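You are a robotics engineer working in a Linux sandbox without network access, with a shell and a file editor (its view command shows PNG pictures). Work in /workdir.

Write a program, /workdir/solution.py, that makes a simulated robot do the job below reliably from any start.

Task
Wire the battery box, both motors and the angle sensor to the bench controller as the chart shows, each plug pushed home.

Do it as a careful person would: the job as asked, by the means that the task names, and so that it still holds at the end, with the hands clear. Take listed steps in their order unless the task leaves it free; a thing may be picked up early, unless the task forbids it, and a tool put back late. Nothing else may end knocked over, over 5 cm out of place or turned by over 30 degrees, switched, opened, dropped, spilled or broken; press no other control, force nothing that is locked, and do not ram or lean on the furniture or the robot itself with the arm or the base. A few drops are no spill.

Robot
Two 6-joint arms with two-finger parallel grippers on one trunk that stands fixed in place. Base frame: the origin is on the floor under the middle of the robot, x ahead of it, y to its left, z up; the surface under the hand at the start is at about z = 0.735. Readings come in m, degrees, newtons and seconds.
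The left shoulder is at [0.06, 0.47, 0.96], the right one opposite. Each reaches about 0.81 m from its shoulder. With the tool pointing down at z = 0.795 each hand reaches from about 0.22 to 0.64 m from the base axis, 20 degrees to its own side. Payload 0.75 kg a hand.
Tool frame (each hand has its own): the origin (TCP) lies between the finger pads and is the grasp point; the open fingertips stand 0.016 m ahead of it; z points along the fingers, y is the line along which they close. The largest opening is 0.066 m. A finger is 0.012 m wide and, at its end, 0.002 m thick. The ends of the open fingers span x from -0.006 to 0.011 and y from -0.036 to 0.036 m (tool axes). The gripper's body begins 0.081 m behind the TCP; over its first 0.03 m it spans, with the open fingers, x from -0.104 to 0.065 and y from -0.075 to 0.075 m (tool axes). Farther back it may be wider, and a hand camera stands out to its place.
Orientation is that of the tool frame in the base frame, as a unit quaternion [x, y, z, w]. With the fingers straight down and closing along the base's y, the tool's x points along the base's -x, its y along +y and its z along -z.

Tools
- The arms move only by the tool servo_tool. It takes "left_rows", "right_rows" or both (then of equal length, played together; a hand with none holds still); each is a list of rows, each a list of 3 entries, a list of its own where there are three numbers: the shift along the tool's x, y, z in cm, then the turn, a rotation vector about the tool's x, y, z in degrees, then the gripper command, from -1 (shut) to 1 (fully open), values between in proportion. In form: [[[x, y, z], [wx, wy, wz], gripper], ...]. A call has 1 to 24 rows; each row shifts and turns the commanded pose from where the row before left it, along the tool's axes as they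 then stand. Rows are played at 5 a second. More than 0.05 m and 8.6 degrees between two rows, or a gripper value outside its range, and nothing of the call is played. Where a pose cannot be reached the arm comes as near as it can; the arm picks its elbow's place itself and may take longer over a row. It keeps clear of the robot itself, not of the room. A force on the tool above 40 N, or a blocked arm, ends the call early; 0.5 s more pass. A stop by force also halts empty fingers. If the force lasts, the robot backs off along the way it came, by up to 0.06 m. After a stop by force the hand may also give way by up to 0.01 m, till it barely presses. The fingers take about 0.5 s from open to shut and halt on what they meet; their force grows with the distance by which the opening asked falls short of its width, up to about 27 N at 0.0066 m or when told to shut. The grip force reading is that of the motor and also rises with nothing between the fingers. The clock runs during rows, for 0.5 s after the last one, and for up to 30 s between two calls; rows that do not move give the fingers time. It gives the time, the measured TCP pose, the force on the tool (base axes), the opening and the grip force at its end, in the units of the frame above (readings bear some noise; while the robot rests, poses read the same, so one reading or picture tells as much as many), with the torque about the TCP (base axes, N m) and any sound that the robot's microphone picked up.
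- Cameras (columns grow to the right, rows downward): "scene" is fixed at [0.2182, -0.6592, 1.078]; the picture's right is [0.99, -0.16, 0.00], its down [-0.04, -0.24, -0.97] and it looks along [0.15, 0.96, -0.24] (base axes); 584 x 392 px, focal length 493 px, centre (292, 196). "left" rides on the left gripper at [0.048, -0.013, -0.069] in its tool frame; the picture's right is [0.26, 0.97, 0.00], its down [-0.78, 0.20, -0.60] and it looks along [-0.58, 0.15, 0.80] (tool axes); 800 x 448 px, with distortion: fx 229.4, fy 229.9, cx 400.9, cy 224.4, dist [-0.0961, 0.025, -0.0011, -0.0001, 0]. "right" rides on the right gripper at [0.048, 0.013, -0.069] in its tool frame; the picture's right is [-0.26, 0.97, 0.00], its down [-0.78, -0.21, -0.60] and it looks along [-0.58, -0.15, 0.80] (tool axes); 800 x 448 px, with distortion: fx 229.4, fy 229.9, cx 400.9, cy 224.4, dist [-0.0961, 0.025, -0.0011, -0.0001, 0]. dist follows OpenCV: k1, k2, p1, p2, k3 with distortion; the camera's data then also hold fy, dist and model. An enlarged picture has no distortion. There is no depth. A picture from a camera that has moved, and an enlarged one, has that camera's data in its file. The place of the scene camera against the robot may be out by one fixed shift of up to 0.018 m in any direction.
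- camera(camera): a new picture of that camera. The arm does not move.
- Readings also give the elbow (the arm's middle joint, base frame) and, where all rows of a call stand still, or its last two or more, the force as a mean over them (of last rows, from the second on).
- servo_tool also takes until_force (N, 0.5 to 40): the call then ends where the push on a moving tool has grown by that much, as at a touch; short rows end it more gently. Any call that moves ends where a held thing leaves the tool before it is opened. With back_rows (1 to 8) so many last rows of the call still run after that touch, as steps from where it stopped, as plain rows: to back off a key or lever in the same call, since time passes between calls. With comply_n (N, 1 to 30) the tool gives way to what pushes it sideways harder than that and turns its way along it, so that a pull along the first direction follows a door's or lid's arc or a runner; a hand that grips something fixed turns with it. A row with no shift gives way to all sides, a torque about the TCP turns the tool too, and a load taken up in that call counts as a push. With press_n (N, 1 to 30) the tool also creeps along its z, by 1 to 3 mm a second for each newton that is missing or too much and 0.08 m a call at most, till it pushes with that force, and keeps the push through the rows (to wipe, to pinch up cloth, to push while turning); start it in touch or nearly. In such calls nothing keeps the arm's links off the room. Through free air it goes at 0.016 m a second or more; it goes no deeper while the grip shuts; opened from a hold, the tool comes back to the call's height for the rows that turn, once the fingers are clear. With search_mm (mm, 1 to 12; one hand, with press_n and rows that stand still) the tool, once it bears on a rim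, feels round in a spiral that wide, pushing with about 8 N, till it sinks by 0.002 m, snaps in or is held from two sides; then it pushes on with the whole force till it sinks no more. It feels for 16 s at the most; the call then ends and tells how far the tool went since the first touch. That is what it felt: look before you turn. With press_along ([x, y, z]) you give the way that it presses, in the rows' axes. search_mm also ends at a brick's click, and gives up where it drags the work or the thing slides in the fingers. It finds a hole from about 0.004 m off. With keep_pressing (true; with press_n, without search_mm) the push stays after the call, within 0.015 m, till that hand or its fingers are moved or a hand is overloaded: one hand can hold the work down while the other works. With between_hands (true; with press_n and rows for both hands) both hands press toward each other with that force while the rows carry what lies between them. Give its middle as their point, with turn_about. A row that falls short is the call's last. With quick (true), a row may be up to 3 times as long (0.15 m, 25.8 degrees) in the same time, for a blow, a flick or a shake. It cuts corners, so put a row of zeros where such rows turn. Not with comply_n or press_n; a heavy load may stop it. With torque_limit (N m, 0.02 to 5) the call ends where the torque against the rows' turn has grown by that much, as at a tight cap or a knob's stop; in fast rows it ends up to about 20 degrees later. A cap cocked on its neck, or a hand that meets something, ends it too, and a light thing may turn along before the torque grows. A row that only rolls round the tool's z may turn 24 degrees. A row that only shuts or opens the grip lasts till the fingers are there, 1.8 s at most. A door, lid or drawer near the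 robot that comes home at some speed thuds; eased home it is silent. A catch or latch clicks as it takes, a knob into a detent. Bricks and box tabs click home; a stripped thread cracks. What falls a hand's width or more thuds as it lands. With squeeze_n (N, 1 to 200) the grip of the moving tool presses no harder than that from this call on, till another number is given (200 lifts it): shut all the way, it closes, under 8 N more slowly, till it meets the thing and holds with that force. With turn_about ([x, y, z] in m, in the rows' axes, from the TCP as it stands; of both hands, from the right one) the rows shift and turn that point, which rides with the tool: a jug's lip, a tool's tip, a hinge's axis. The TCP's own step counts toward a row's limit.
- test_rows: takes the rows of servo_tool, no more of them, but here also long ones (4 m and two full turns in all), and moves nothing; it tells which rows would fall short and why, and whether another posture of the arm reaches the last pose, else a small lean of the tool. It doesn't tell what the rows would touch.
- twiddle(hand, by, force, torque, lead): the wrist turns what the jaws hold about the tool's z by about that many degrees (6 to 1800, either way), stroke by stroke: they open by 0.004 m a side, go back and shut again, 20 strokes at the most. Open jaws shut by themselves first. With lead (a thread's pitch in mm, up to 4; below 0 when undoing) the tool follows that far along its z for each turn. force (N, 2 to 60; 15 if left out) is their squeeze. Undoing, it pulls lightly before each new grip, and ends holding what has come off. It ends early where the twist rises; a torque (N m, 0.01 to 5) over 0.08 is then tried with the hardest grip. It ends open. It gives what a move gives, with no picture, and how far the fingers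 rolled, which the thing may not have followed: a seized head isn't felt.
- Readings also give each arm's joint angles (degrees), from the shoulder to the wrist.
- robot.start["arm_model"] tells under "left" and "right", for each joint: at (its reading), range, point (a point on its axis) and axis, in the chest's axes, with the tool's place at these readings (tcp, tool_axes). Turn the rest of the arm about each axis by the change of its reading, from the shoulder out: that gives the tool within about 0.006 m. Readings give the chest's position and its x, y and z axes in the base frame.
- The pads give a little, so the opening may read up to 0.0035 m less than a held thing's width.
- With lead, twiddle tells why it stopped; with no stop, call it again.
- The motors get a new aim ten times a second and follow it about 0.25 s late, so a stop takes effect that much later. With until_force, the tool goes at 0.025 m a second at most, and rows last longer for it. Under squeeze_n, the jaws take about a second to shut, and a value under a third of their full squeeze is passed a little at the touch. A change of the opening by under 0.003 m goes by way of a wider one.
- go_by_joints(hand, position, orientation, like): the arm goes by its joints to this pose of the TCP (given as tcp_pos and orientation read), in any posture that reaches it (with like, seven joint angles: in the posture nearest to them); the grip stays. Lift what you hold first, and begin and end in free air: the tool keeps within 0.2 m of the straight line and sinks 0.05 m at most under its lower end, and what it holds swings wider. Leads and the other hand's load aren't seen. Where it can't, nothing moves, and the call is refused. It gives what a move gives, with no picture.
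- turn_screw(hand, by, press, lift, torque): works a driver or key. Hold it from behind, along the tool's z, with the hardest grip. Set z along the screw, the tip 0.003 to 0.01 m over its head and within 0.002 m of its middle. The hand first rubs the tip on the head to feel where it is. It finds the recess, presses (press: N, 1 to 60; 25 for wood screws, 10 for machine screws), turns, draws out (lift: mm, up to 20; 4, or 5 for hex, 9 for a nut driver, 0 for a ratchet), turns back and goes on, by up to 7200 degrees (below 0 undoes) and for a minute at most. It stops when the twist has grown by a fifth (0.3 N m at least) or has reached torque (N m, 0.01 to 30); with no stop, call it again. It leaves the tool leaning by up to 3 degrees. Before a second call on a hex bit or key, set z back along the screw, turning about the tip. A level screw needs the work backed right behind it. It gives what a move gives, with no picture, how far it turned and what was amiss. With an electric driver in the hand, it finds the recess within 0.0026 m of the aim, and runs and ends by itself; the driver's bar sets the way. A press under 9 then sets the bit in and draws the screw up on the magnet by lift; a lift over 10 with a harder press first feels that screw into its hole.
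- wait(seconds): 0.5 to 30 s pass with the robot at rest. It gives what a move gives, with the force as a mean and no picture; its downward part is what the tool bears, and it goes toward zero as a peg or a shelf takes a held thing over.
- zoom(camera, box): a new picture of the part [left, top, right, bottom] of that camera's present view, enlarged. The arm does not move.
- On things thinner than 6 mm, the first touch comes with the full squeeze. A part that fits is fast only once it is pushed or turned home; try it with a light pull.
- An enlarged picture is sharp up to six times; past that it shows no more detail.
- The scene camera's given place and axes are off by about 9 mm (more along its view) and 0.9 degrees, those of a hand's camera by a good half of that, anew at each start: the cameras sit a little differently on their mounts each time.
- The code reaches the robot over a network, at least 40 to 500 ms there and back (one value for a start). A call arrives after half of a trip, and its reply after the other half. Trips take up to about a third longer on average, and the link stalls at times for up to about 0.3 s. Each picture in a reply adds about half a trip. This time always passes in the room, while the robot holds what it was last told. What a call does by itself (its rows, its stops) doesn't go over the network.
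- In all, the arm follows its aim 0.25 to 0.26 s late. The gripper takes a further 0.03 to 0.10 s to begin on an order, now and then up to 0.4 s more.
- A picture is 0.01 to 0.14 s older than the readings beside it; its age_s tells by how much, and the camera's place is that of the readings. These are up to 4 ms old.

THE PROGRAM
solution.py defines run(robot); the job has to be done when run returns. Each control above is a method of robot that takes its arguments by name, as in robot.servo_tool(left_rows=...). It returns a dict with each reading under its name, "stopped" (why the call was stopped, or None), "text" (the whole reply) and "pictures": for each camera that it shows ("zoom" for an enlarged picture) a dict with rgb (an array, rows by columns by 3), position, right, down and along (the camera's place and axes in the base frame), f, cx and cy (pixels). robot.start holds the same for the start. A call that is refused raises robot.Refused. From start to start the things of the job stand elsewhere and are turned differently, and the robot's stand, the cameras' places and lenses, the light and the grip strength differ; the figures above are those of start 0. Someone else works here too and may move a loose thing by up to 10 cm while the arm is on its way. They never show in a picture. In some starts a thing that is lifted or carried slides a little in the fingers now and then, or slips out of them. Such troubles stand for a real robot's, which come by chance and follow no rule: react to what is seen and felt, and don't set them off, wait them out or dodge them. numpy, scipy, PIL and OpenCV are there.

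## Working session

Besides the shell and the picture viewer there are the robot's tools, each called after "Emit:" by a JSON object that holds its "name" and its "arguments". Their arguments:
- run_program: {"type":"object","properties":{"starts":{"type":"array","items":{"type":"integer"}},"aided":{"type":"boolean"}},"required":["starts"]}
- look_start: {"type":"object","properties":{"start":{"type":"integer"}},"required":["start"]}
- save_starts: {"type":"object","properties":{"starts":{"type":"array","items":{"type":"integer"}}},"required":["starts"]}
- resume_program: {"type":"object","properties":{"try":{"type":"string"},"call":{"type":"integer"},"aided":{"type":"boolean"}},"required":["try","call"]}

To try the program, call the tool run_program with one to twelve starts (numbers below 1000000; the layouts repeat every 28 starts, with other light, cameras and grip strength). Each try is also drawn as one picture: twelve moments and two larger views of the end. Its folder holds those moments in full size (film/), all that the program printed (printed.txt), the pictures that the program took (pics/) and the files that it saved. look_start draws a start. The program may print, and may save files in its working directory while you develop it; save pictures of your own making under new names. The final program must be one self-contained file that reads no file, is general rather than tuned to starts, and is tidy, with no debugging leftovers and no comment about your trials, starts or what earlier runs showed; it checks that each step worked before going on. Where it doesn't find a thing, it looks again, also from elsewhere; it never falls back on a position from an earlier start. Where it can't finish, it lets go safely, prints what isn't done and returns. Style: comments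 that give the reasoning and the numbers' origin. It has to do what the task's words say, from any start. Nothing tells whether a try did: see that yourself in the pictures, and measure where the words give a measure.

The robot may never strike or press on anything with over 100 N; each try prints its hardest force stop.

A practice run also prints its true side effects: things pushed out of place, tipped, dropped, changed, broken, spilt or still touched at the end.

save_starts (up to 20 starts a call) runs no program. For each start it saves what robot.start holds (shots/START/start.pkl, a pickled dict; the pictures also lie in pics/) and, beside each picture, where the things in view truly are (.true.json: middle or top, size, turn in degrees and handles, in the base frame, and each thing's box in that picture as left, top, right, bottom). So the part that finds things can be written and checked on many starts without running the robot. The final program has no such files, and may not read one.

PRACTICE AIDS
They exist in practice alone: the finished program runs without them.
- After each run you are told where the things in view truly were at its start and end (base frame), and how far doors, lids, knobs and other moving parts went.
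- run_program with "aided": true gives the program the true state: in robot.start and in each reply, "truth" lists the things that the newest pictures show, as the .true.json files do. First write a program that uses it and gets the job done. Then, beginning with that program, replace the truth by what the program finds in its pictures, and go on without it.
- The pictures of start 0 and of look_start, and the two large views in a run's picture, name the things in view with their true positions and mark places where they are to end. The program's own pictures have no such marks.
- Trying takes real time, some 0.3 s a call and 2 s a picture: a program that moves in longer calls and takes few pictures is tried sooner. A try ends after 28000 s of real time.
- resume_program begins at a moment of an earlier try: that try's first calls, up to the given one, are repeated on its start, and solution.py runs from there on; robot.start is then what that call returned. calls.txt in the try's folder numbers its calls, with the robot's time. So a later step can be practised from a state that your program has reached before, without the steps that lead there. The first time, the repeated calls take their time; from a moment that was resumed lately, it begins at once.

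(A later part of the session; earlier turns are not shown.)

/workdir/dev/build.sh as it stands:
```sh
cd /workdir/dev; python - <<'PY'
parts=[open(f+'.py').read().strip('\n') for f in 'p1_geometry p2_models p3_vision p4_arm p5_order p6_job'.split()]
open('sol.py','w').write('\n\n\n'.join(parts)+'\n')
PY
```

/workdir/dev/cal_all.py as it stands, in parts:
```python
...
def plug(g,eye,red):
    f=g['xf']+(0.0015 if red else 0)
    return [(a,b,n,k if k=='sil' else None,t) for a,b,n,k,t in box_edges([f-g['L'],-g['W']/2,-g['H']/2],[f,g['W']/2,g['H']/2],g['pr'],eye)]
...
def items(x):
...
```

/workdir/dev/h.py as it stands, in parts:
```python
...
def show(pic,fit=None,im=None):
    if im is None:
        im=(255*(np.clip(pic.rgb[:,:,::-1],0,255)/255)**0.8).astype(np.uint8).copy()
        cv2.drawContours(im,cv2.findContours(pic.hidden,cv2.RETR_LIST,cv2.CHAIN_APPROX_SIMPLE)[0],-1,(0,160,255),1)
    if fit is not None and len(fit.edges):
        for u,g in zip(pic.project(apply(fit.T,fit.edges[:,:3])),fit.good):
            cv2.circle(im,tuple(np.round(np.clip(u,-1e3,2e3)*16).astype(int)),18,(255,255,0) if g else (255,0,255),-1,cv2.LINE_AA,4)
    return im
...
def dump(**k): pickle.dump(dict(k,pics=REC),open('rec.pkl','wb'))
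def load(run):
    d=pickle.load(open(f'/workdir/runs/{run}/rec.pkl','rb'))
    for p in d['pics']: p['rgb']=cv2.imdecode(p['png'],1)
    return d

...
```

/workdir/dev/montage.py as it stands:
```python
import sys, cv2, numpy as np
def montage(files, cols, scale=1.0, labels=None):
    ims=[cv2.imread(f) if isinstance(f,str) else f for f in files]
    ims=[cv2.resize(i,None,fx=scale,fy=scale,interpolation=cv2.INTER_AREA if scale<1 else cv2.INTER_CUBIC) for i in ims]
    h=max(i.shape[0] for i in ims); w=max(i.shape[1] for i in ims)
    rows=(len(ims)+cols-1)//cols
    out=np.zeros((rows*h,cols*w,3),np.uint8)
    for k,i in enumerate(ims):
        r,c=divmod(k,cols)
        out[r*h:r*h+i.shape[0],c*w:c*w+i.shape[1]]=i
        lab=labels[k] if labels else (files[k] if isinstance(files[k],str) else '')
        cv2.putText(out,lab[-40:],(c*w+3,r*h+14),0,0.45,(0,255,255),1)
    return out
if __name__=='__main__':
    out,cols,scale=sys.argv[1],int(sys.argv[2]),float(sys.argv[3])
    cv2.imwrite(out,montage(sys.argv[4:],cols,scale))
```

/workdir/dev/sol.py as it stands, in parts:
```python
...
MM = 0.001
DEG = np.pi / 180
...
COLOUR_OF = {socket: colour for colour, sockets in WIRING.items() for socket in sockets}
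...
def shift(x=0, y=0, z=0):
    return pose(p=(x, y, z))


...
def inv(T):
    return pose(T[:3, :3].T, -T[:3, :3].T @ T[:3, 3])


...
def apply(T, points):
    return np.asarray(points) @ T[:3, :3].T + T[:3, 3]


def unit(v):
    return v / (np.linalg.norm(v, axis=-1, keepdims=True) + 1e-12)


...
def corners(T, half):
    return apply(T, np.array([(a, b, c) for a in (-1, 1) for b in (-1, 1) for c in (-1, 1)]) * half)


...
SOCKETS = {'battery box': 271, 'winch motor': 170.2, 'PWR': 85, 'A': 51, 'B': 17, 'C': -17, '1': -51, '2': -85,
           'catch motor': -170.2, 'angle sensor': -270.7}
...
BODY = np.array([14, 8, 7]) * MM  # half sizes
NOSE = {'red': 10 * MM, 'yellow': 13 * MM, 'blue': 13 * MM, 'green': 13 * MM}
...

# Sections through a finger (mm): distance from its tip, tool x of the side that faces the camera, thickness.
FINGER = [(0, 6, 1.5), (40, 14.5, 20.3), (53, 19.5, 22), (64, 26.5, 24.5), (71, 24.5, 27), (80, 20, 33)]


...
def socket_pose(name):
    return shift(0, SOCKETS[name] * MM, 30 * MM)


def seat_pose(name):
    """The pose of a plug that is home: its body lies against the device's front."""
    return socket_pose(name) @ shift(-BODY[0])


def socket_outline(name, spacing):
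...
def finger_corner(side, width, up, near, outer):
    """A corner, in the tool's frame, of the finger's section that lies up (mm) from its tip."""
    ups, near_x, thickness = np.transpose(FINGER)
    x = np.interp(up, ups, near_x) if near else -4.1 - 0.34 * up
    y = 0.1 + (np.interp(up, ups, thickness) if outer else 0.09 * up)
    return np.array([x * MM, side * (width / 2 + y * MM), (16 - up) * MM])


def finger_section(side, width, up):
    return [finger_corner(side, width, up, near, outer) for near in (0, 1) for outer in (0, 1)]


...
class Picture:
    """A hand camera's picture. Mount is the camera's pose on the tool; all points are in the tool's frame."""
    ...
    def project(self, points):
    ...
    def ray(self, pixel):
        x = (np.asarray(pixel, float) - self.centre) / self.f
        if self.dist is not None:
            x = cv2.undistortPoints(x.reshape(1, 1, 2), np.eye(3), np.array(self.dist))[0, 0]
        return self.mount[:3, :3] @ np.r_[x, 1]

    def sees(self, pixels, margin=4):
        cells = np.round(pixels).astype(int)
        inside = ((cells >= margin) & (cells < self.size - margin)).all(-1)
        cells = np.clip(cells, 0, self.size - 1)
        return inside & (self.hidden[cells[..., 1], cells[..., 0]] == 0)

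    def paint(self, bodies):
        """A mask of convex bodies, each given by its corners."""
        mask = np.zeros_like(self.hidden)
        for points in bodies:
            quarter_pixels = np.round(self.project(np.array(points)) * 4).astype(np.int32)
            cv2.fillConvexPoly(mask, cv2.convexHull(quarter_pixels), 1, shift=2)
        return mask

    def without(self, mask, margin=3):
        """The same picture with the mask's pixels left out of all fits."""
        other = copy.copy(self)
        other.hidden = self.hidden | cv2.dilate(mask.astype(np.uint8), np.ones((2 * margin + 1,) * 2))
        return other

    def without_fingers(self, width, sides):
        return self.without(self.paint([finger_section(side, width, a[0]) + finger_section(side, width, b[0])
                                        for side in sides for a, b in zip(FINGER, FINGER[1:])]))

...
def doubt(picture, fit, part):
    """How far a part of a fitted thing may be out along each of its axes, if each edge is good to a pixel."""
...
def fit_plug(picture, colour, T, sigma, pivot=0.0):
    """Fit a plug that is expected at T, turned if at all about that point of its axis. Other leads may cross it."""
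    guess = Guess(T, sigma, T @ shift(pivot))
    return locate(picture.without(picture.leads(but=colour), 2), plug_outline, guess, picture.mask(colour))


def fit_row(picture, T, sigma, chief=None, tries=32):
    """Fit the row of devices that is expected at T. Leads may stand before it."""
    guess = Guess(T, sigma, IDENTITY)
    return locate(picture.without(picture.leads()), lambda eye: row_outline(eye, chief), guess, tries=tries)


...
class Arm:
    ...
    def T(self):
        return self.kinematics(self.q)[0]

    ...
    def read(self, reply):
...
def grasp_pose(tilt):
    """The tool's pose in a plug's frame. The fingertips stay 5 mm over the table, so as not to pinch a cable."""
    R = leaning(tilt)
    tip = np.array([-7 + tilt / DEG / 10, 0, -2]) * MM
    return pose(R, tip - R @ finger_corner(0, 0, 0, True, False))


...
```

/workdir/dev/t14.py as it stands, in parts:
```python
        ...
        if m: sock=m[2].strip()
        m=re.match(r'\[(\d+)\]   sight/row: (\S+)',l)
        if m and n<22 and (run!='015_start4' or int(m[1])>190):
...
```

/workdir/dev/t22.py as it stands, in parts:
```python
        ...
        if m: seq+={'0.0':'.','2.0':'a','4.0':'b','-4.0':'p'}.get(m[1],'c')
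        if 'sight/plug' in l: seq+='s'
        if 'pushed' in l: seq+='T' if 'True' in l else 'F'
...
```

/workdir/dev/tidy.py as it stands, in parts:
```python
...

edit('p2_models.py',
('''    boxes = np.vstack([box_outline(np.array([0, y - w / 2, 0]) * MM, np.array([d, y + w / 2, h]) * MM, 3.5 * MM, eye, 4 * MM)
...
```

View /workdir/view/m.jpg

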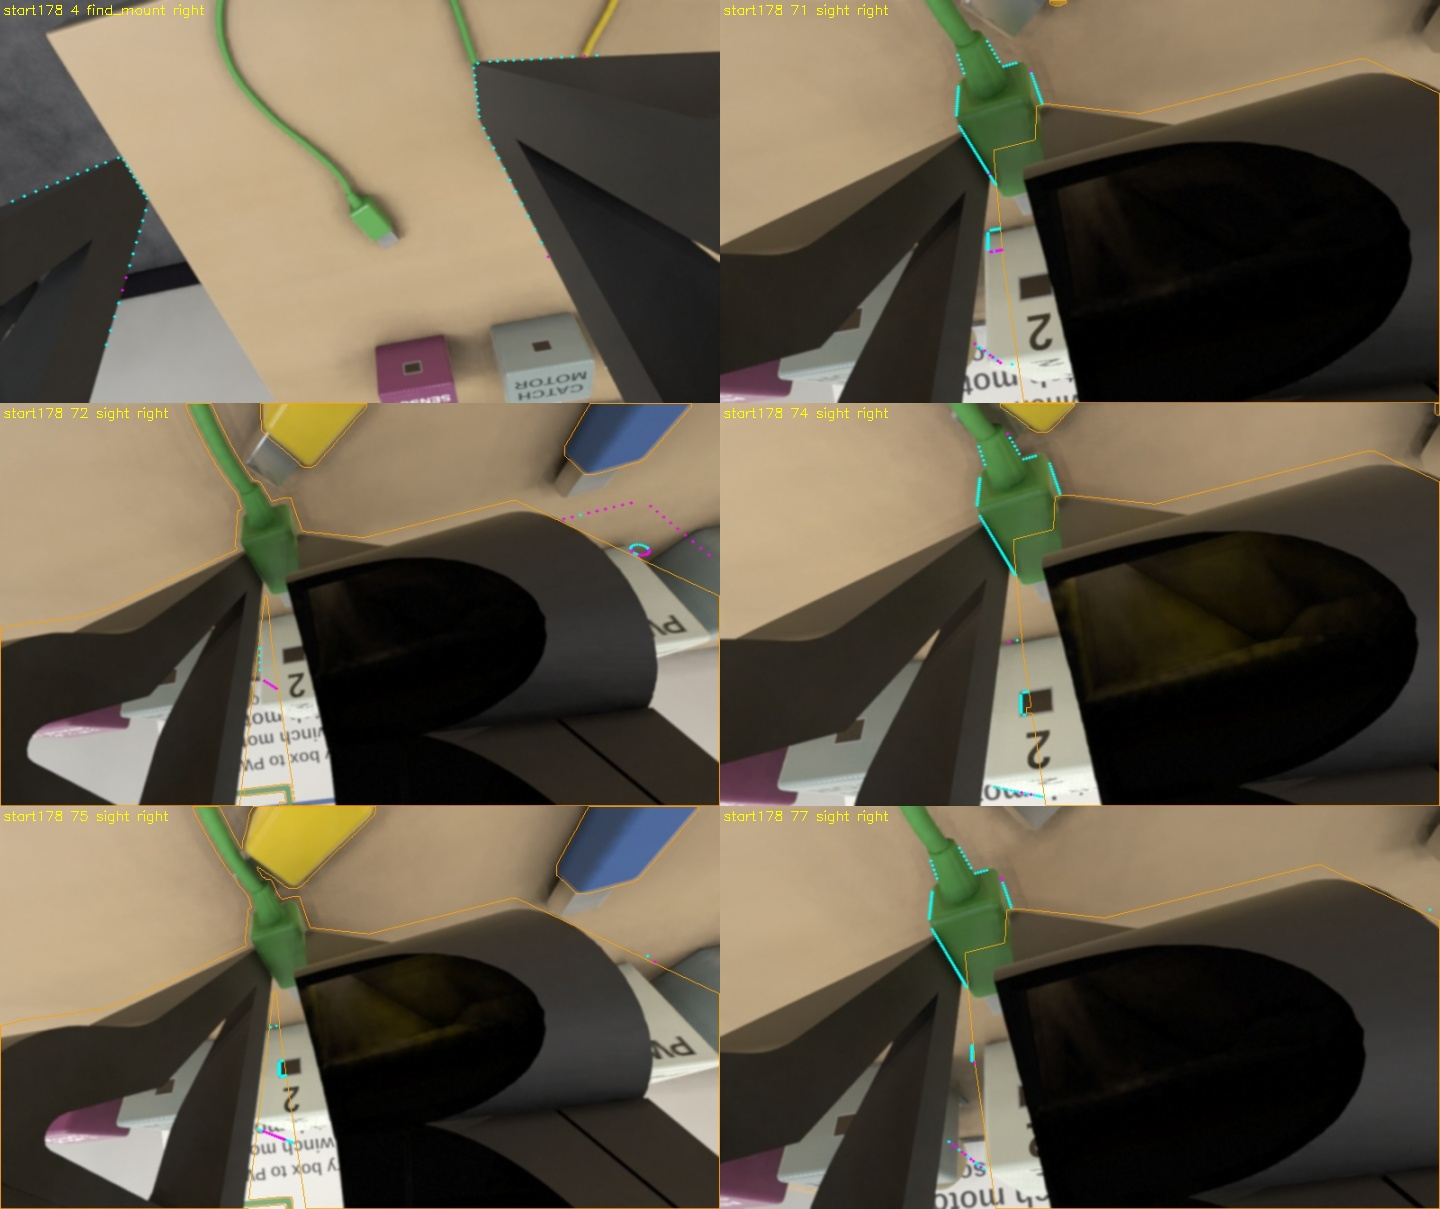

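```bash
cd /workdir/dev; cat > t23.py <<'E'
import glob,re,numpy as np,os
np.set_printoptions(precision=1,suppress=True,linewidth=200)
seen={}
for f in sorted(glob.glob('../runs/*/log.txt')):
    run=f.split('/')[2]; st=run.split('start')[1]
    L=[l for l in open(f) if 'find_mount' in l]
    if len(L)!=2: continue
    v=[np.array(re.search(r'change \[(.*)\]',l).group(1).split(),float) for l in L]
    seen[st]=(run,v)
A=np.array([v for _,vs in seen.values() for v in vs])
print(len(A),'mean',A.mean(0),'sd',A.std(0))
for k in range(3): print(k,np.sort(A[:,k])[:8],np.sort(A[:,k])[-8:])
for st,(run,vs) in seen.items():
    for v in vs:
        if abs(v[0])>8 or abs(v[1])>7.5: print(run,v)
E
python t23.py; ls ../runs/035_start178 | head -30; du -sh ../runs; df -h /workdir | tail -1
```

```text
178 mean [ 2.1 -0.  -0.2 -0.   0.1 -0. ] sd [3.9 3.4 4.8 0.2 0.  0.2]
0 [-9.  -7.7 -6.8 -6.4 -6.  -5.6 -5.5 -4.9] [ 8.1  8.6  8.9  9.  10.6 10.8 10.9 12.7]
1 [-7.2 -6.9 -6.7 -6.5 -6.5 -6.4 -6.3 -6.3] [ 5.6  5.7  5.8  6.1  6.7  7.1  9.2 10.8]
2 [-12.8 -11.3 -11.  -10.3  -9.4  -9.1  -9.   -8.7] [ 9.1  9.1  9.1  9.4  9.5  9.9 10.6 12.5]
016_start4 [ 2.9 10.8 -4.  -0.1  0.1  0. ]
015_start6 [10.9 -0.  -5.5 -0.1  0.2 -0.1]
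015_start8 [ 8.1  3.4 -6.4  0.   0.2 -0.1]
015_start9 [10.6  0.5 -3.4 -0.1  0.2  0.2]
031_start19 [ 8.6 -4.2 -5.3 -0.1  0.2 -0.1]
020_start28 [-9.  -2.6  7.2  0.1  0.1 -0.1]
031_start37 [ 8.9 -1.7 -8.   0.1  0.1 -0.2]
032_start103 [ 9.   4.8 -7.6 -0.   0.1 -0.2]
032_start89 [ 1.2  9.2  0.7 -0.3  0.2  0.3]
035_start177 [10.8  3.1  3.3 -0.   0.2 -0. ]
035_start178 [12.7 -6.9 -1.6  0.2  0.1 -0.1]
035_start193 [ 8.1  4.8 -0.4 -0.2  0.2  0.1]
calls.txt
film
film.png
log.txt
pics
printed.txt
rec.pkl
solution.py
v002.jpg
v004.jpg
v006.jpg
v008.jpg
v009.jpg
v010.jpg
v011.jpg
v012.jpg
v013.jpg
v014.jpg
v015.jpg
v016.jpg
v017.jpg
v018.jpg
v020.jpg
v023.jpg
v032.jpg
v034.jpg
v051.jpg
v052.jpg
v053.jpg
v054.jpg
12G	../runs
/dev/vda        252G   13G   69G  16% /
```

```bash
cd /workdir/dev; cat > t24.py <<'E'
import h,sys,glob,pickle,os
from h import *
from montage import montage
# collect first sight pictures of each arm in recent runs
out=[]
for f in sorted(glob.glob('../runs/03[1-5]_*/rec.pkl'))+['../runs/016_start4/rec.pkl','../runs/015_start6/rec.pkl','../runs/015_start9/rec.pkl','../runs/020_start28/rec.pkl']:
    run=f.split('/')[2]
    try: d=pickle.load(open(f,'rb'))
    except Exception as e: print(run,e); continue
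    for p in d['pics']:
        if p['who']=='sight':
            p.pop('truth',None); p['run']=run; out.append(p)
pickle.dump(out,open('sights.pkl','wb')); print(len(out))
E
python t24.py; cat > t25.py <<'E'
import h,sys,glob,pickle,os
from h import *
from montage import montage
P=pickle.load(open('sights.pkl','rb'))
first={}
for p in P: first.setdefault((p['run'].split('start')[1],p['side']),p)
L=sorted(first.values(),key=lambda p:p['mount'][0,3]-0.7*abs(p['mount'][1,3]))
ims=[];labs=[]
for p in L[:9]+L[40:42]+L[-1:]:
    p['rgb']=cv2.imdecode(p['png'],1)
    pic=Picture(p,p['mount']).without_fingers(p['width'],(-1,1))
    ims.append(show(pic)); labs.append(f"{p['run']} {p['call']} {p['side']} {p['mount'][:3,3]*1000}")
cv2.imwrite('/workdir/view/m.jpg',montage(ims,3,0.62,labs))
E
python t25.py
```

```text
1487
```

View /workdir/view/m.jpg

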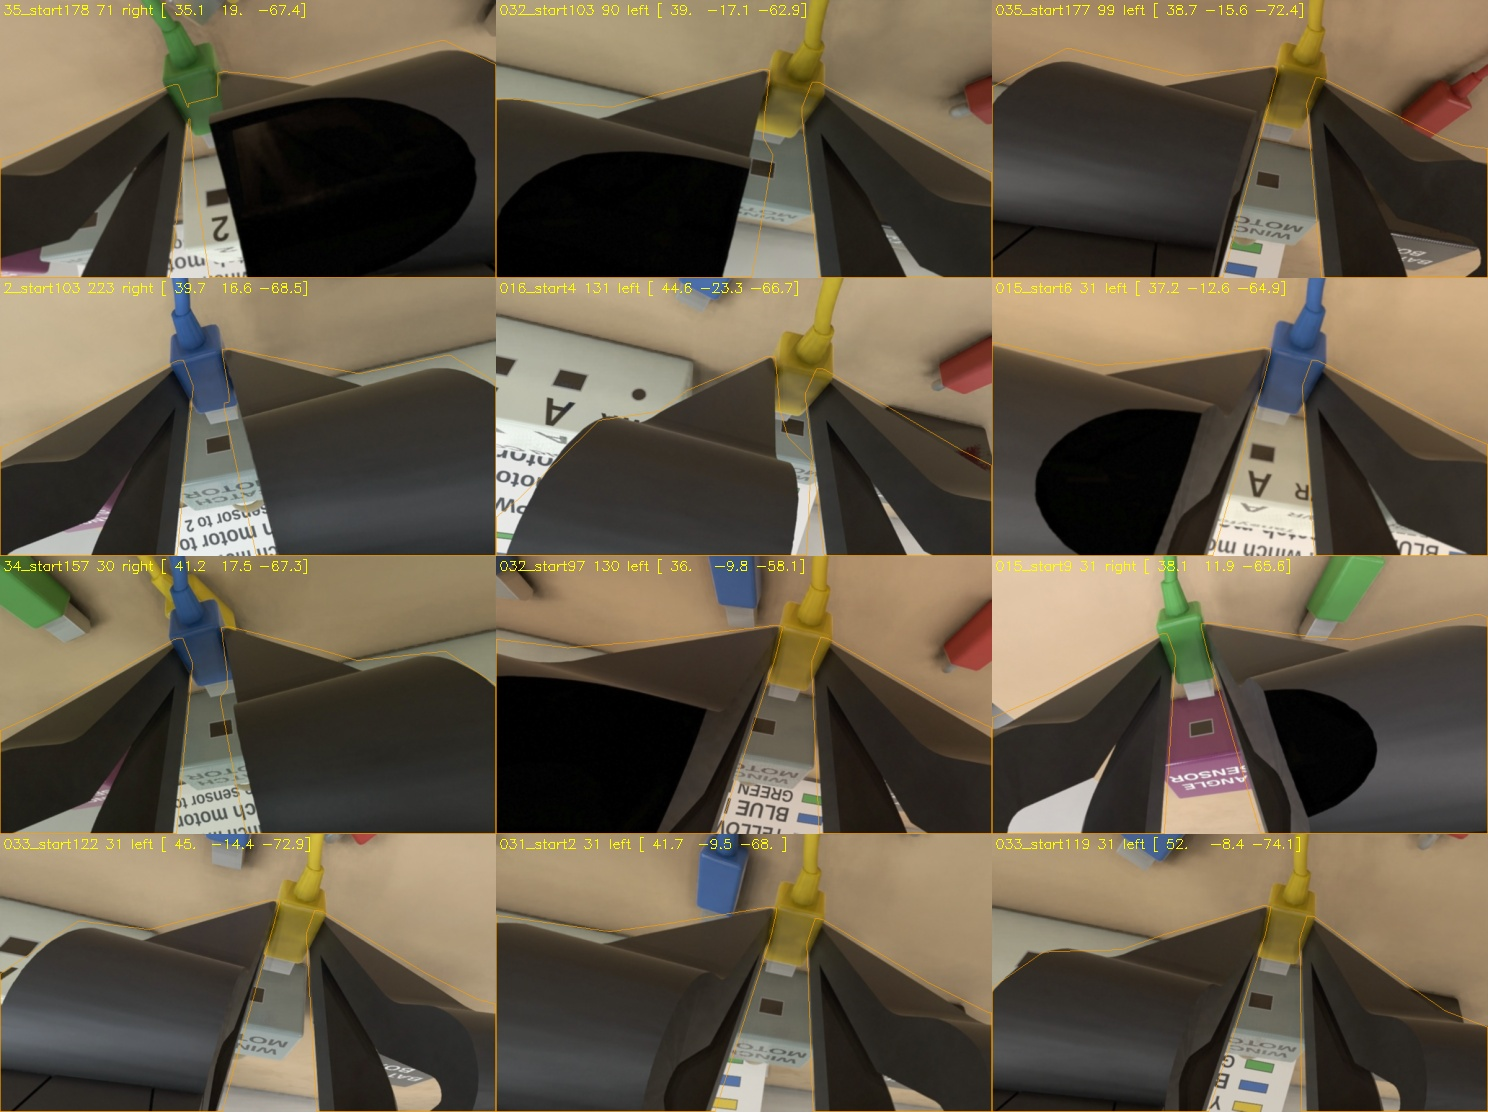

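```bash
cd /workdir/dev; cat > t26.py <<'E'
import h,sys,glob,pickle,os
from h import *
from montage import montage
from scipy.optimize import minimize
P=pickle.load(open('sights.pkl','rb'))
groups={}
for p in P:
    if abs(p['mount'][1,3])>12.5*MM: groups.setdefault((p['run'].split('start')[1],p['side']),[]).append(p)
print(len(groups))
# measure where the near finger's dark begins along the picture's rows, from the gap outward
obs=[]
for key,ps in groups.items():
    for p in ps[:6]:
        p['rgb']=cv2.imdecode(p['png'],1)
        pic=Picture(p,p['mount']); near=int(np.sign(p['mount'][1,3])); w=p['width']
        m=pic.paint([finger_section(near,w,a[0])+finger_section(near,w,b[0]) for a,b in zip(FINGER,FINGER[1:])])
        far=pic.paint([finger_section(-near,w,a[0])+finger_section(-near,w,b[0]) for a,b in zip(FINGER,FINGER[1:])])
        dark=(pic.hsv[2]<0.36).astype(np.uint8)
        n,lab=cv2.connectedComponents(cv2.morphologyEx(dark,cv2.MORPH_OPEN,np.ones((5,5))))
        core=cv2.erode(m,np.ones((81,81)))
        if core.sum()==0: continue
        big=np.bincount(lab[core>0]); big[0]=0; D=lab==big.argmax()
        tipv=pic.project(np.array([finger_corner(near,w,0,0,0)]))[0]
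        if near<0: m,far,D=m[:,::-1],far[:,::-1],D[:,::-1]
        for v in range(int(max(0,tipv[1]))+10,446,8):
            if not far[v].any() or not m[v].any(): continue
            u0=np.nonzero(far[v])[0].max()+6
            us=np.nonzero(D[v,u0:])[0]
            if len(us)==0 or us[0]==0: continue
            u=u0+us[0]
            obs.append((key,p['mount'],w,near,pic.ray((u if near>0 else 799-u,v)),pic.f[0]))
print(len(obs))
pickle.dump(obs,open('edge_obs.pkl','wb'))
E
python t26.py; cat > t27.py <<'E'
import h,pickle
from h import *
from scipy.optimize import minimize
obs=pickle.load(open('edge_obs.pkl','rb'))
eye=np.array([o[1][:3,3] for o in obs])/MM; ray=unit(np.array([o[4] for o in obs])); w=np.array([o[2] for o in obs])/MM; near=np.array([o[3] for o in obs])
eye[:,1]=eye[:,1]*near-w/2; ray[:,1]*=near
keys=np.array([o[0][0]+o[0][1][0] for o in obs])
s=np.arange(3,110,0.5)
pts=eye[:,None]+ray[:,None]*s[:,None]; up=16-pts[...,2]
ups,nx,th=np.transpose(FINGER)
xn=np.interp(up,ups,nx); xf=-4.1-0.34*up
inside=(up>=0)&(up<=80)&(pts[...,0]<xn)&(pts[...,0]>xf)
share=np.clip((pts[...,0]-xf)/(xn-xf),0,1)
def miss(inner):
    y=0.1+0.09*up*(1-share)+np.interp(up,ups,inner)*share
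    return np.where(inside,(pts[...,1]-y)/s,-9).max(1)/DEG   # >0: the model covers light pixels
def report(inner):
    m=miss(inner); print(np.round(inner,1))
    rows=[(eye[keys==k,1].mean(),eye[keys==k,0].mean(),k,np.percentile(m[keys==k],[20,50,80])) for k in set(keys)]
    for r in sorted(rows)[::3]+sorted(rows)[-5:]: print('  y %.1f x %.1f'%r[:2],r[2],r[3])
report(0.09*ups)
ok=miss(0.09*ups)>-4
f=lambda x:np.log1p((miss(np.r_[0,x])[ok]/0.5)**2).mean()+1e-4*(np.diff(np.r_[0,x],2)**2).sum()
r=minimize(f,0.09*ups[1:]+[0,2,2,2,2],method='Nelder-Mead',options=dict(maxfev=300))
report(np.r_[0,r.x])
E
python t27.py
```

```text
62
8779
[0.  3.6 4.8 5.8 6.4 7.2]
  y 5.1 x 37.2 6l [-0.1  0.3  0.7]
  y 5.2 x 47.4 98l [-0.8  0.1  0.3]
  y 5.3 x 49.5 189l [-0.1  0.2  0.3]
  y 5.5 x 50.6 138r [-0.1  0.2  0.4]
  y 6.0 x 49.7 134l [0.1 0.4 0.6]
  y 6.5 x 50.1 35l [-0.1  0.1  0.3]
  y 6.7 x 55.2 182l [-0.   0.2  0.4]
  y 6.8 x 53.6 124r [-0.1  0.   0.2]
  y 7.0 x 44.8 6r [-0.8  0.1  0.2]
  y 7.3 x 40.5 187l [-0.1  0.1  0.2]
  y 7.4 x 49.9 120r [0.1 0.3 0.5]
  y 8.0 x 46.1 99l [0.3 0.7 1. ]
  y 8.1 x 44.6 114l [0.6 1.5 2.1]
  y 8.4 x 41.6 120l [0.6 1.7 2.1]
  y 8.8 x 48.9 93r [0.5 0.7 0.8]
  y 9.0 x 49.0 89r [0.5 0.9 1.2]
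  y 9.4 x 49.4 19r [0.1 1.4 1.9]
  y 10.1 x 41.2 157r [2.1 2.3 2.6]
  y 10.5 x 46.0 153r [1.3 1.6 1.9]
  y 10.9 x 43.3 2r [1.3 1.5 1.8]
  y 14.2 x 46.7 89l [0.7 3.  3.8]
  y 10.9 x 43.3 2r [1.3 1.5 1.8]
  y 10.9 x 51.9 136l [-0.4  1.4  1.8]
  y 11.6 x 35.1 178r [4.8 6.5 7.1]
  y 14.2 x 46.7 89l [0.7 3.  3.8]
  y 15.9 x 44.6 4l [0.7 2.1 2.8]
[ 0.   4.1  6.7  6.9  7.3 10. ]
  y 5.1 x 37.2 6l [-0.1  0.3  0.7]
  y 5.2 x 47.4 98l [-0.8  0.1  0.3]
  y 5.3 x 49.5 189l [-0.1  0.2  0.3]
  y 5.5 x 50.6 138r [-0.1  0.2  0.4]
  y 6.0 x 49.7 134l [0.1 0.4 0.6]
  y 6.5 x 50.1 35l [-0.1  0.1  0.3]
  y 6.7 x 55.2 182l [-0.   0.2  0.4]
  y 6.8 x 53.6 124r [-0.1  0.   0.2]
  y 7.0 x 44.8 6r [-0.8  0.1  0.2]
  y 7.3 x 40.5 187l [-0.1  0.1  0.2]
  y 7.4 x 49.9 120r [0.1 0.3 0.5]
  y 8.0 x 46.1 99l [0.1 0.4 0.6]
  y 8.1 x 44.6 114l [-0.1  0.1  0.3]
  y 8.4 x 41.6 120l [0.  0.1 0.3]
  y 8.8 x 48.9 93r [0.1 0.3 0.3]
  y 9.0 x 49.0 89r [0.1 0.4 0.6]
  y 9.4 x 49.4 19r [-0.3  0.2  0.4]
  y 10.1 x 41.2 157r [-0.7 -0.5 -0.3]
  y 10.5 x 46.0 153r [-0.7 -0.5 -0.3]
  y 10.9 x 43.3 2r [-1.3 -1.1 -0.9]
  y 14.2 x 46.7 89l [-0.   0.4  1.1]
  y 10.9 x 43.3 2r [-1.3 -1.1 -0.9]
  y 10.9 x 51.9 136l [-1.2 -0.   0.2]
  y 11.6 x 35.1 178r [-0.7  0.8  1.7]
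  y 14.2 x 46.7 89l [-0.   0.4  1.1]
  y 15.9 x 44.6 4l [-0.5 -0.1  0.4]
```

```bash
cd /workdir/dev; mkdir -p old35 && cp p?_*.py sol.py old35/ && python - <<'E'
import re
s=open('p2_models.py').read()
s=s.replace("""# Sections through a finger (mm): distance from its tip, tool x of the side that faces the camera, thickness.
FINGER = [(0, 6, 1.5), (40, 14.5, 20.3), (53, 19.5, 22), (64, 26.5, 24.5), (71, 24.5, 27), (80, 20, 33)]
""","""# Sections through a finger (mm): distance from its tip; of the side that faces the camera, the tool's x and how far
# the inner and the outer edge lie beyond the pad.
FINGER = [(0, 6, 0, 1.5), (40, 14.5, 3.8, 20.3), (53, 19.5, 6.3, 22), (64, 26.5, 6.9, 24.5), (71, 24.5, 7.3, 27),
          (80, 20, 10, 33)]
""")
s=s.replace("""    ups, near_x, thickness = np.transpose(FINGER)
    x = np.interp(up, ups, near_x) if near else -4.1 - 0.34 * up
    y = 0.1 + (np.interp(up, ups, thickness) if outer else 0.09 * up)
    return np.array([x * MM, side * (width / 2 + y * MM), (16 - up) * MM])
""","""    ups, *columns = np.transpose(FINGER)
    x, inner_y, outer_y = (np.interp(up, ups, column) for column in columns)
    if not near:
        x, inner_y = -4.1 - 0.34 * up, 0.09 * up
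    return np.array([x, side * (width / 2 / MM + 0.1 + (outer_y if outer else inner_y)), 16 - up]) * MM
""")
open('p2_models.py','w').write(s)
E
sh build.sh; cat > t28.py <<'E'
import sys,pickle,importlib.util,numpy as np,cv2
def mod(path,name):
    s=importlib.util.spec_from_file_location(name,path); m=importlib.util.module_from_spec(s); sys.modules[name]=m; s.loader.exec_module(m); return m
A=mod('old35/sol.py','A'); B=mod('sol.py','B')
np.set_printoptions(precision=1,suppress=True,linewidth=200)
P=pickle.load(open('sights.pkl','rb'))
def replay(m,p,held):
    fits={f[0]:f for f in p.get('fits',[])}
    _,seen,sigma,rowT,_,_=fits['sight/row']
    near=np.sign(p['mount'][1,3])
    pic=m.Picture(p,p['mount']).without_fingers(p['width'],[near])
    tip=m.apply(m.inv(seen)@held,[0,0,0])
    socket=min(m.COLOUR_OF,key=lambda s:abs(m.SOCKETS[s]*1e-3-tip[1]+0.7*p['mount'][1,3]*0)) 
    colour=m.COLOUR_OF[socket]
    if 'sight/plug' in fits:
        _,h0,s0,_,_,_=fits['sight/plug']; plug=m.fit_plug(pic,colour,h0,s0); held=plug.T; pc=plug.count
    else: pc=-1
    N=m.NOSE[colour]
    nose=m.corners(held@m.shift(m.BODY[0]+N/2),[N/2,0.006,0.004])
    pic=pic.without(pic.paint([m.corners(held,m.BODY),nose])).without_fingers(p['width'],[-near])
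    fit=m.fit_row(pic,seen,sigma,socket)
    d=max(m.doubt(pic,fit,m.socket_pose(socket))[1:]) if fit.count>8 else 1
    tip=m.apply(m.inv(fit.T@m.socket_pose(socket))@held,[m.BODY[0]+N,0,0])*1000
    close=sigma[0]<0.003
    ok=fit.share>0.6 and fit.count>40 and d<(0.0006 if close else 0.001)
    return dict(ok=ok,n=fit.count,of=len(fit.good),d=d*1000,tip=tip,socket=socket,pc=pc,close=close)
part=int(sys.argv[1]); res=[]
held=None
for i,p in enumerate(P):
    fits={f[0]:f for f in p.get('fits',[])}
    if 'sight/plug' in fits: held=fits['sight/plug'][3]
    if abs(p['mount'][1,3])<0.0155 or 'sight/row' not in fits or i%2!=part or p['run']<'03': continue
    if p['run']=='035_start178' and p['call']>330: continue
    p['rgb']=cv2.imdecode(p['png'],1)
    res.append((p['run'],p['call'],p['side'],replay(A,p,held),replay(B,p,held)))
    del p['rgb']
pickle.dump(res,open(f'/tmp/t28_{part}.pkl','wb'))
E
cat > t29.py <<'E'
import pickle,numpy as np
np.set_printoptions(precision=1,suppress=True,linewidth=200)
R=sorted(pickle.load(open('/tmp/t28_0.pkl','rb'))+pickle.load(open('/tmp/t28_1.pkl','rb')),key=lambda r:r[:2])
print(len(R),'old ok',sum(r[3]['ok'] for r in R),'new ok',sum(r[4]['ok'] for r in R))
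f=lambda a:f"{'ok' if a['ok'] else '--'} {a['n']}/{a['of']} d{a['d']:.1f} p{a['pc']} {a['tip']}"
for run,call,side,a,b in R:
    if '178' in run or (a['ok'] and (not b['ok'] or np.abs(a['tip']-b['tip'])[1:].max()>1)): print(run,call,side[0],a['socket'],'close' if a['close'] else 'far',f(a),'->',f(b))
D=np.array([r[4]['tip']-r[3]['tip'] for r in R if r[3]['ok'] and r[4]['ok'] and r[3]['close']]); print(len(D),D.mean(0),D.std(0))
E
time (OMP_NUM_THREADS=1 python t28.py 0 & OMP_NUM_THREADS=1 python t28.py 1; wait); python t29.py
```

```text
302 old ok 242 new ok 263
031_start12 170 r angle sensor far ok 92/94 d0.2 p80 [-39.4   9.4   5.4] -> ok 93/94 d0.5 p81 [-41.6   8.8   6.9]
032_start103 91 l winch motor far ok 103/109 d0.3 p-1 [-42.1  -7.4   3.1] -> ok 141/150 d0.2 p-1 [-42.9  -7.9  -1.3]
032_start103 158 l A far ok 66/66 d0.6 p85 [-37.  -11.2   1.1] -> ok 106/106 d0.4 p87 [-34.5 -11.   -0.5]
032_start103 376 l battery box far ok 67/67 d0.5 p-1 [-35.9  -9.9   3.8] -> ok 108/108 d0.3 p-1 [-40.9 -11.8   7.4]
032_start89 73 l PWR far ok 90/96 d0.2 p87 [-35.1 -14.5  -0.1] -> ok 116/123 d0.2 p88 [-37.1 -15.    3. ]
032_start89 192 l winch motor far ok 58/60 d0.3 p83 [-38.1 -16.    3.3] -> ok 85/85 d0.2 p87 [-37.9 -15.7   5.4]
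032_start89 195 l winch motor close ok 114/125 d0.3 p-1 [-11.6  -6.5  -1.7] -> ok 143/145 d0.2 p-1 [-12.   -6.1  -0.4]
032_start89 426 l A far ok 59/65 d0.7 p79 [-38.6 -13.2   5.5] -> ok 92/106 d0.2 p82 [-35.4 -13.1   1.1]
032_start93 323 r 2 far ok 120/123 d0.2 p85 [-35.3  13.    2.8] -> ok 125/131 d0.2 p85 [-37.8  12.    4.5]
032_start93 409 r 2 far ok 123/124 d0.2 p85 [-34.7  14.5   2.8] -> ok 123/123 d0.2 p85 [-35.7  15.2   4.4]
033_start120 107 l winch motor close ok 97/102 d0.1 p87 [-15.4  -5.6  -0. ] -> ok 96/96 d0.1 p87 [-13.7  -5.4  -1.1]
034_start136 342 l PWR far ok 121/150 d0.1 p82 [-31.7 -16.8   3.1] -> ok 133/153 d0.1 p82 [-31.8 -16.9   2. ]
034_start138 200 l winch motor far ok 126/131 d0.2 p82 [-39.3 -16.2   1.5] -> ok 128/132 d0.2 p83 [-39.1 -16.3   2.6]
035_start169 310 l A far ok 115/117 d0.2 p91 [-35.3 -14.1  12. ] -> ok 116/116 d0.2 p92 [-32.6 -12.9  11.2]
035_start169 395 l battery box close ok 112/122 d0.2 p-1 [-11.6  -5.7  -2.5] -> ok 110/126 d0.3 p-1 [-12.4  -6.1  -1.5]
035_start178 71 r 2 far -- 29/42 d1.2 p73 [-26.6  19.1   5.4] -> ok 56/89 d0.8 p79 [-31.8  22.9  10.1]
035_start178 72 r 2 far -- 22/50 d1.7 p-1 [-22.3   7.3   5. ] -> -- 60/108 d0.6 p-1 [-21.4  19.    2.1]
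035_start178 74 r 2 far -- 36/39 d0.6 p71 [-47.6  26.4 -15.3] -> ok 91/99 d0.3 p77 [-49.3  25.6 -16.4]
035_start178 75 r 2 far -- 36/49 d0.3 p-1 [-39.7  22.  -15.1] -> ok 94/103 d0.4 p-1 [-47.3  24.  -12.6]
035_start178 77 r 2 far -- 5/13 d1000.0 p69 [-35.7   5.2   4.3] -> -- 43/75 d2.9 p79 [-31.5  24.2   3.6]
035_start178 78 r 2 far -- 28/56 d0.5 p-1 [-32.6   9.2   2.8] -> -- 48/113 d0.9 p-1 [-21.5  17.3   5.4]
035_start178 112 r angle sensor far -- 2/9 d1000.0 p74 [-34.6  17.8   5.9] -> ok 44/57 d0.4 p79 [-42.7  15.6  -4.8]
035_start178 113 r angle sensor far -- 39/82 d1.3 p-1 [-37.9  22.3  10.9] -> -- 55/105 d1.2 p-1 [-37.   20.8  10.3]
035_start178 115 r angle sensor far -- 14/45 d3.2 p71 [-31.2  22.9  -6.5] -> ok 99/99 d0.3 p79 [-58.1  23.7 -17.4]
035_start178 116 r angle sensor far -- 36/80 d1.5 p-1 [-41.9  26.1  -1.1] -> ok 104/105 d0.4 p-1 [-57.8  24.8 -15.5]
035_start178 118 r angle sensor far -- 15/15 d3.9 p75 [-41.6   1.8  -2.9] -> -- 35/57 d2.0 p82 [-36.2  18.2   8.1]
035_start178 119 r angle sensor far -- 28/69 d1.1 p-1 [-35.6   9.4   8.5] -> -- 64/118 d0.8 p-1 [-36.8  19.9  12.9]
035_start178 193 r 2 far -- 17/18 d0.5 p53 [-38.9  13.3  -7.1] -> ok 51/76 d0.6 p64 [-22.3  19.1   2.2]
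035_start178 194 r 2 far -- 22/45 d0.6 p-1 [-35.2  12.9  -6. ] -> -- 46/108 d0.6 p-1 [-23.6  20.4   4. ]
035_start178 196 r 2 far -- 18/41 d1.3 p59 [-38.2  25.8   3.6] -> -- 39/79 d0.6 p67 [-36.2  23.5  -1. ]
035_start178 197 r 2 far -- 33/40 d0.5 p-1 [-44.3  26.  -18. ] -> ok 93/105 d0.3 p-1 [-46.4  26.9 -15.7]
035_start178 199 r 2 far -- 22/55 d0.7 p56 [-37.1  23.6  -4. ] -> ok 46/74 d0.7 p63 [-38.3  26.6  -4.5]
035_start178 200 r 2 far -- 20/48 d0.6 p-1 [-32.9   8.8   4.5] -> ok 58/94 d0.4 p-1 [-42.   29.8 -13.8]
035_start178 273 r angle sensor far -- 19/51 d3.3 p74 [-30.2  22.8   3.8] -> ok 61/61 d0.3 p78 [-56.9  17.5  -4.9]
035_start178 274 r angle sensor far -- 35/72 d1.3 p-1 [-30.7  19.8   6.2] -> -- 59/117 d1.1 p-1 [-37.3  21.2   8.4]
035_start178 276 r angle sensor far -- 29/54 d1.9 p74 [-32.8  25.   -0.6] -> ok 98/98 d0.3 p80 [-57.3  25.5 -15. ]
035_start178 277 r angle sensor far -- 40/80 d3.0 p-1 [-32.2  28.   -2.4] -> ok 102/104 d0.4 p-1 [-54.6  27.7 -13.4]
035_start178 279 r angle sensor far -- 17/17 d3.8 p73 [-40.4   4.6  -3.7] -> -- 38/73 d3.2 p78 [-32.7  20.4   8. ]
035_start178 280 r angle sensor far -- 37/78 d1.6 p-1 [-41.8   1.2  13.6] -> -- 68/117 d1.3 p-1 [-34.9  22.3   8.3]
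035_start178 312 r 2 far -- 10/31 d8.7 p63 [-35.1  19.3  -0.9] -> -- 37/70 d0.8 p66 [-28.9  23.3   8.5]
035_start178 313 r 2 far -- 29/60 d0.7 p-1 [-19.5  25.3   3.5] -> ok 47/64 d0.4 p-1 [-38.1  16.1  -8.1]
035_start178 315 r 2 far -- 21/36 d0.6 p63 [-43.5  24.4 -16.5] -> ok 68/82 d0.2 p74 [-55.   26.7 -16.2]
035_start178 316 r 2 far -- 38/46 d0.4 p-1 [-40.6  22.7 -18.1] -> -- 33/67 d1.3 p-1 [-25.9  26.7  -1.4]
035_start178 318 r 2 far -- 10/36 d1.4 p64 [-32.    7.6  13.3] -> -- 42/71 d0.8 p69 [-28.2  17.6   6.7]
035_start178 319 r 2 far -- 19/52 d0.6 p-1 [-31.3   8.3   6.4] -> ok 46/66 d0.4 p-1 [-41.8  16.4  -7.2]
148 [-0.  0.  0.] [0.3 0.1 0.2]
real	4m30.503s
user	8m34.773s
sys	0m5.160s
```

```bash
cd /workdir/dev; cat > t30.py <<'E'
import glob,re,sys,numpy as np
np.set_printoptions(precision=1,suppress=True,linewidth=200)
H={};S={};shares={'far':[],'close':[]}
for f in sorted(glob.glob(f'../runs/{sys.argv[1]}/log.txt')):
    run=f.split('/')[2]; n={'left':0,'right':0}; side=None; state=None; last=None
    for l in open(f):
        m=re.search(r'\] (hover|insert) (left|right)',l)
        if m: side=m.group(2); state=m.group(1); continue
        m=re.search(r'(hover/plug|sight/row): (\d+)/(\d+) change \[(.*)\]',l)
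        if m:
            v=np.array(m.group(4).split(),float); sh=int(m.group(2))/max(1,int(m.group(3)))
            if state=='hover' and sh>.85: H.setdefault(min(n[side],2),[]).append((np.linalg.norm(v[:3]),run,side,v)); state=None
            if m.group(1)=='sight/row': last=(v,sh,l.strip()); shares['far' if state=='insert' else 'close'].append((sh,run,l.strip()))
        if state=='insert' and re.search(r'\]   row \[',l):
            S.setdefault(min(n[side],2),[]).append((np.linalg.norm(last[0][:3]),run,side,last[0])); n[side]+=1; state=None
for name,D in (('hover',H),('sight',S)):
    for k in sorted(D):
        a=np.array([d[0] for d in D[k]]); print(name,k,len(a),np.percentile(a,[50,80,95,100]))
        if k==0:
            for d in sorted([d for d in D[k] if '178' not in d[1]],key=lambda d:-d[0])[:4]: print('    ',*d[1:])
for k,v in shares.items():
    v=[x for x in v if '178' not in x[1]]
    print(k,len(v),np.histogram([x[0] for x in v],[0,.5,.6,.65,.7,.75,.8,.9,1.01])[0])
    for x in sorted(v)[:10]: print('    ',x[1],x[2])
E
python t30.py '03[2-5]_*'
```

```text
hover 0 132 [ 9.  13.7 22.6 27.5]
     033_start122 left [ -9.5 -15.2   1.8   1.3   0.9  -0.2]
     034_start138 right [ 6.6 14.5  7.5  3.2  3.1  0.4]
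     033_start114 right [10.1 13.5  3.1 -0.9  0.2 -0.8]
     034_start157 left [  7.3 -12.9   7.8   1.6  -0.4   0.2]
hover 1 139 [ 4.2  6.4  9.9 16.1]
hover 2 227 [ 3.6  5.8  7.6 20.3]
sight 0 95 [ 9.3 13.9 17.4 22.2]
     033_start123 right [-20.    4.6   2.3   1.   -1.    1.8]
     035_start180 right [-5.  17.2 -6.4  0.2 -0.7  1.4]
     033_start114 right [-17.2   6.7   2.1  -0.2   0.2   0.8]
     034_start153 left [-10.2 -15.1  -2.   -0.5   0.6  -0.2]
sight 1 95 [3.4 5.1 6.7 8.5]
sight 2 198 [2.7 4.3 5.8 9.4]
far 383 [  1   0   0   0   0   1  11 370]
     032_start103 [90]   sight/row: 41/106 change [-10.3   3.9  -1.4  -1.   -0.5  -1.2]
     033_start133 [32]   sight/row: 82/104 change [-14.    3.   -3.7  -1.2   0.4  -1.9]
     034_start144 [95]   sight/row: 126/157 change [-4.8 -0.4 -0.2 -0.2 -0.4  0.2]
     034_start136 [342]   sight/row: 129/154 change [ 0.5  0.1 -0.7 -0.6 -0.1 -0.6]
     032_start102 [312]   sight/row: 124/144 change [-0.1 -2.7 -1.8 -0.9  0.2 -0.8]
     034_start156 [210]   sight/row: 104/120 change [-2.  -0.2 -2.1  0.2  1.9  0.1]
     032_start89 [352]   sight/row: 111/128 change [ 2.2  1.3 -0.2  0.5 -1.9  0.5]
     034_start145 [325]   sight/row: 113/129 change [-3.2  2.7 -1.8  1.8  0.5  1.9]
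     032_start89 [233]   sight/row: 116/132 change [ 3.4 -0.4  2.3  0.2 -3.9  0.2]
     035_start169 [232]   sight/row: 124/140 change [-1.5 -0.3 -0.9  0.6  0.3  0.4]
close 642 [  1   0   0   0   1   1  22 617]
     032_start89 [33]   sight/row: 0/7 change [-0.  0.  0.  0.  0.  0.]
     033_start133 [35]   sight/row: 125/176 change [-0.8  2.5 -0.   0.7  0.6  0.8]
     033_start133 [83]   sight/row: 74/97 change [-0.9  0.6  0.6  0.7  0.5  0.3]
     034_start140 [304]   sight/row: 97/119 change [-0.3 -0.3  2.  -1.3 -0.7  0.6]
     035_start189 [357]   sight/row: 124/152 change [-0.  -0.2  1.1 -0.  -0.3 -0.1]
     032_start87 [275]   sight/row: 92/111 change [ 2.3  0.2 -2.5  0.6  0.7  0.4]
     034_start148 [226]   sight/row: 108/130 change [-0.3  1.   1.   0.3 -0.2  0.6]
     033_start124 [218]   sight/row: 136/162 change [-0.4 -0.1  0.2 -0.5 -0.4  0.3]
     032_start93 [171]   sight/row: 183/216 change [ 1.1 -0.6  0.1 -0.3 -1.5 -0.4]
     033_start124 [322]   sight/row: 139/162 change [-0.4  0.6  0.6  0.2 -0.3  0.5]
```

```bash
cd /workdir/dev; cat > t31.py <<'E'
import h,pickle
from h import *
P=pickle.load(open('sights.pkl','rb'))
p=next(p for p in P if p['side']=='right')
data=dict(rgb=np.zeros((448,800,3),np.uint8),f=400.,cx=400.,cy=150.)
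def vis(m,tilt,depth,y,z,socket='2'):
    mount=p['mount'].copy(); mount[:3,3]=np.array(m)*MM
    pic=Picture(data,mount); held=inv(grasp_pose(tilt*DEG)); N=13*MM
    row=held@inv(seat_pose(socket)@shift(depth-N,y,z))
    nose=corners(held@shift(BODY[0]+N/2),[N/2,0.006,0.004])
    pic=pic.without_fingers(0.0149,(-1,1)).without(pic.paint([corners(held,BODY),nose]))
    e=socket_outline(socket,0.5*MM)
    return pic.sees(pic.project(apply(row,e[:,:3]))).mean()
for tilt in (12,24,36):
  print('tilt',tilt,' columns: stand now | best y (vis) | far1 far2 far3 | best far y')
  for m in [(46,13,-69),(46,5,-69),(46,2,-69),(35,19,-67),(45,20,-69),(45,23,-67),(38,23,-69),(45,26,-69),(36,26,-62),(55,24,-78)]:
    a=min(m[1],18)*MM
    ys=np.arange(0,31,1.5)*MM
    c=[vis(m,tilt,-0.013,y,-0.002) for y in ys]; f=[vis(m,tilt,-0.035,y,0.004) for y in ys]
    print('  ',m,'%.2f | %.1f (%.2f) | %.2f %.2f %.2f | %.1f (%.2f)'%(vis(m,tilt,-0.013,0.4*a,-0.002),ys[np.argmax(c)]/MM,max(c),*[vis(m,tilt,-0.035,k*a,z) for k,z in((.8,.004),(1.3,-.004),(.3,.012))],ys[np.argmax(f)]/MM,max(f)))
E
python t31.py; python - <<'E'
import pickle
L=pickle.load(open('/workdir/dev/lay.pkl','rb')); print(type(L)); 
k=list(L)[:1] if isinstance(L,dict) else 0
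print(L[k[0]] if isinstance(L,dict) else L[0])
E
```

```text
tilt 12  columns: stand now | best y (vis) | far1 far2 far3 | best far y
   (46, 13, -69) 1.00 | 1.5 (1.00) | 1.00 1.00 1.00 | 1.5 (1.00)
   (46, 5, -69) 1.00 | 0.0 (1.00) | 1.00 1.00 1.00 | 0.0 (1.00)
   (46, 2, -69) 1.00 | 0.0 (1.00) | 1.00 1.00 1.00 | 0.0 (1.00)
   (35, 19, -67) 0.25 | 19.5 (0.76) | 0.34 1.00 0.00 | 25.5 (1.00)
   (45, 20, -69) 0.57 | 13.5 (1.00) | 0.68 1.00 0.20 | 18.0 (1.00)
   (45, 23, -67) 0.00 | 16.5 (0.57) | 0.00 0.42 0.00 | 27.0 (0.58)
   (38, 23, -69) 0.00 | 0.0 (0.00) | 0.00 0.00 0.00 | 30.0 (0.01)
   (45, 26, -69) 0.00 | 0.0 (0.00) | 0.00 0.00 0.00 | 0.0 (0.00)
   (36, 26, -62) 0.00 | 0.0 (0.00) | 0.00 0.00 0.00 | 0.0 (0.00)
   (55, 24, -78) 0.47 | 15.0 (0.84) | 0.49 1.00 0.00 | 22.5 (1.00)
tilt 24  columns: stand now | best y (vis) | far1 far2 far3 | best far y
   (46, 13, -69) 0.71 | 10.5 (0.86) | 1.00 1.00 0.54 | 3.0 (1.00)
   (46, 5, -69) 0.70 | 7.5 (0.80) | 1.00 1.00 0.57 | 0.0 (1.00)
   (46, 2, -69) 0.68 | 6.0 (0.78) | 1.00 1.00 0.57 | 0.0 (1.00)
   (35, 19, -67) 0.22 | 19.5 (0.72) | 0.26 0.78 0.00 | 25.5 (0.96)
   (45, 20, -69) 0.43 | 13.5 (0.91) | 0.74 1.00 0.20 | 18.0 (1.00)
   (45, 23, -67) 0.26 | 16.5 (0.80) | 0.33 0.47 0.00 | 25.5 (0.83)
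   (38, 23, -69) 0.00 | 0.0 (0.00) | 0.00 0.00 0.00 | 0.0 (0.00)
   (45, 26, -69) 0.03 | 16.5 (0.38) | 0.00 0.00 0.00 | 27.0 (0.12)
   (36, 26, -62) 0.00 | 0.0 (0.00) | 0.00 0.00 0.00 | 0.0 (0.00)
   (55, 24, -78) 0.41 | 13.5 (0.88) | 0.63 0.97 0.17 | 21.0 (1.00)
tilt 36  columns: stand now | best y (vis) | far1 far2 far3 | best far y
   (46, 13, -69) 0.61 | 9.0 (0.63) | 0.71 0.95 0.00 | 15.0 (0.82)
   (46, 5, -69) 0.55 | 4.5 (0.62) | 0.63 1.00 0.00 | 9.0 (0.74)
   (46, 2, -69) 0.57 | 4.5 (0.61) | 0.62 1.00 0.00 | 7.5 (0.74)
   (35, 19, -67) 0.24 | 19.5 (0.62) | 0.30 0.74 0.00 | 25.5 (0.75)
   (45, 20, -69) 0.49 | 12.0 (0.64) | 0.78 0.76 0.00 | 19.5 (0.91)
   (45, 23, -67) 0.32 | 15.0 (0.53) | 0.42 1.00 0.00 | 21.0 (0.83)
   (38, 23, -69) 0.00 | 0.0 (0.00) | 0.00 0.00 0.00 | 0.0 (0.00)
   (45, 26, -69) 0.18 | 19.5 (0.50) | 0.24 0.39 0.00 | 27.0 (0.74)
   (36, 26, -62) 0.00 | 18.0 (0.07) | 0.00 0.00 0.00 | 0.0 (0.00)
   (55, 24, -78) 0.38 | 12.0 (0.62) | 0.50 0.75 0.00 | 18.0 (0.66)
<class 'dict'>
(477, 115, {'red': [(-61, 272, -16), (-31, 374, -16)], 'yellow': [(-144, -9, -9), (-128, 95, -8)], 'blue': [(-46, -95, 8), (-63, 10, 8)], 'green': [(-132, -206, 25), (-176, -112, 26)]}, [])
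```

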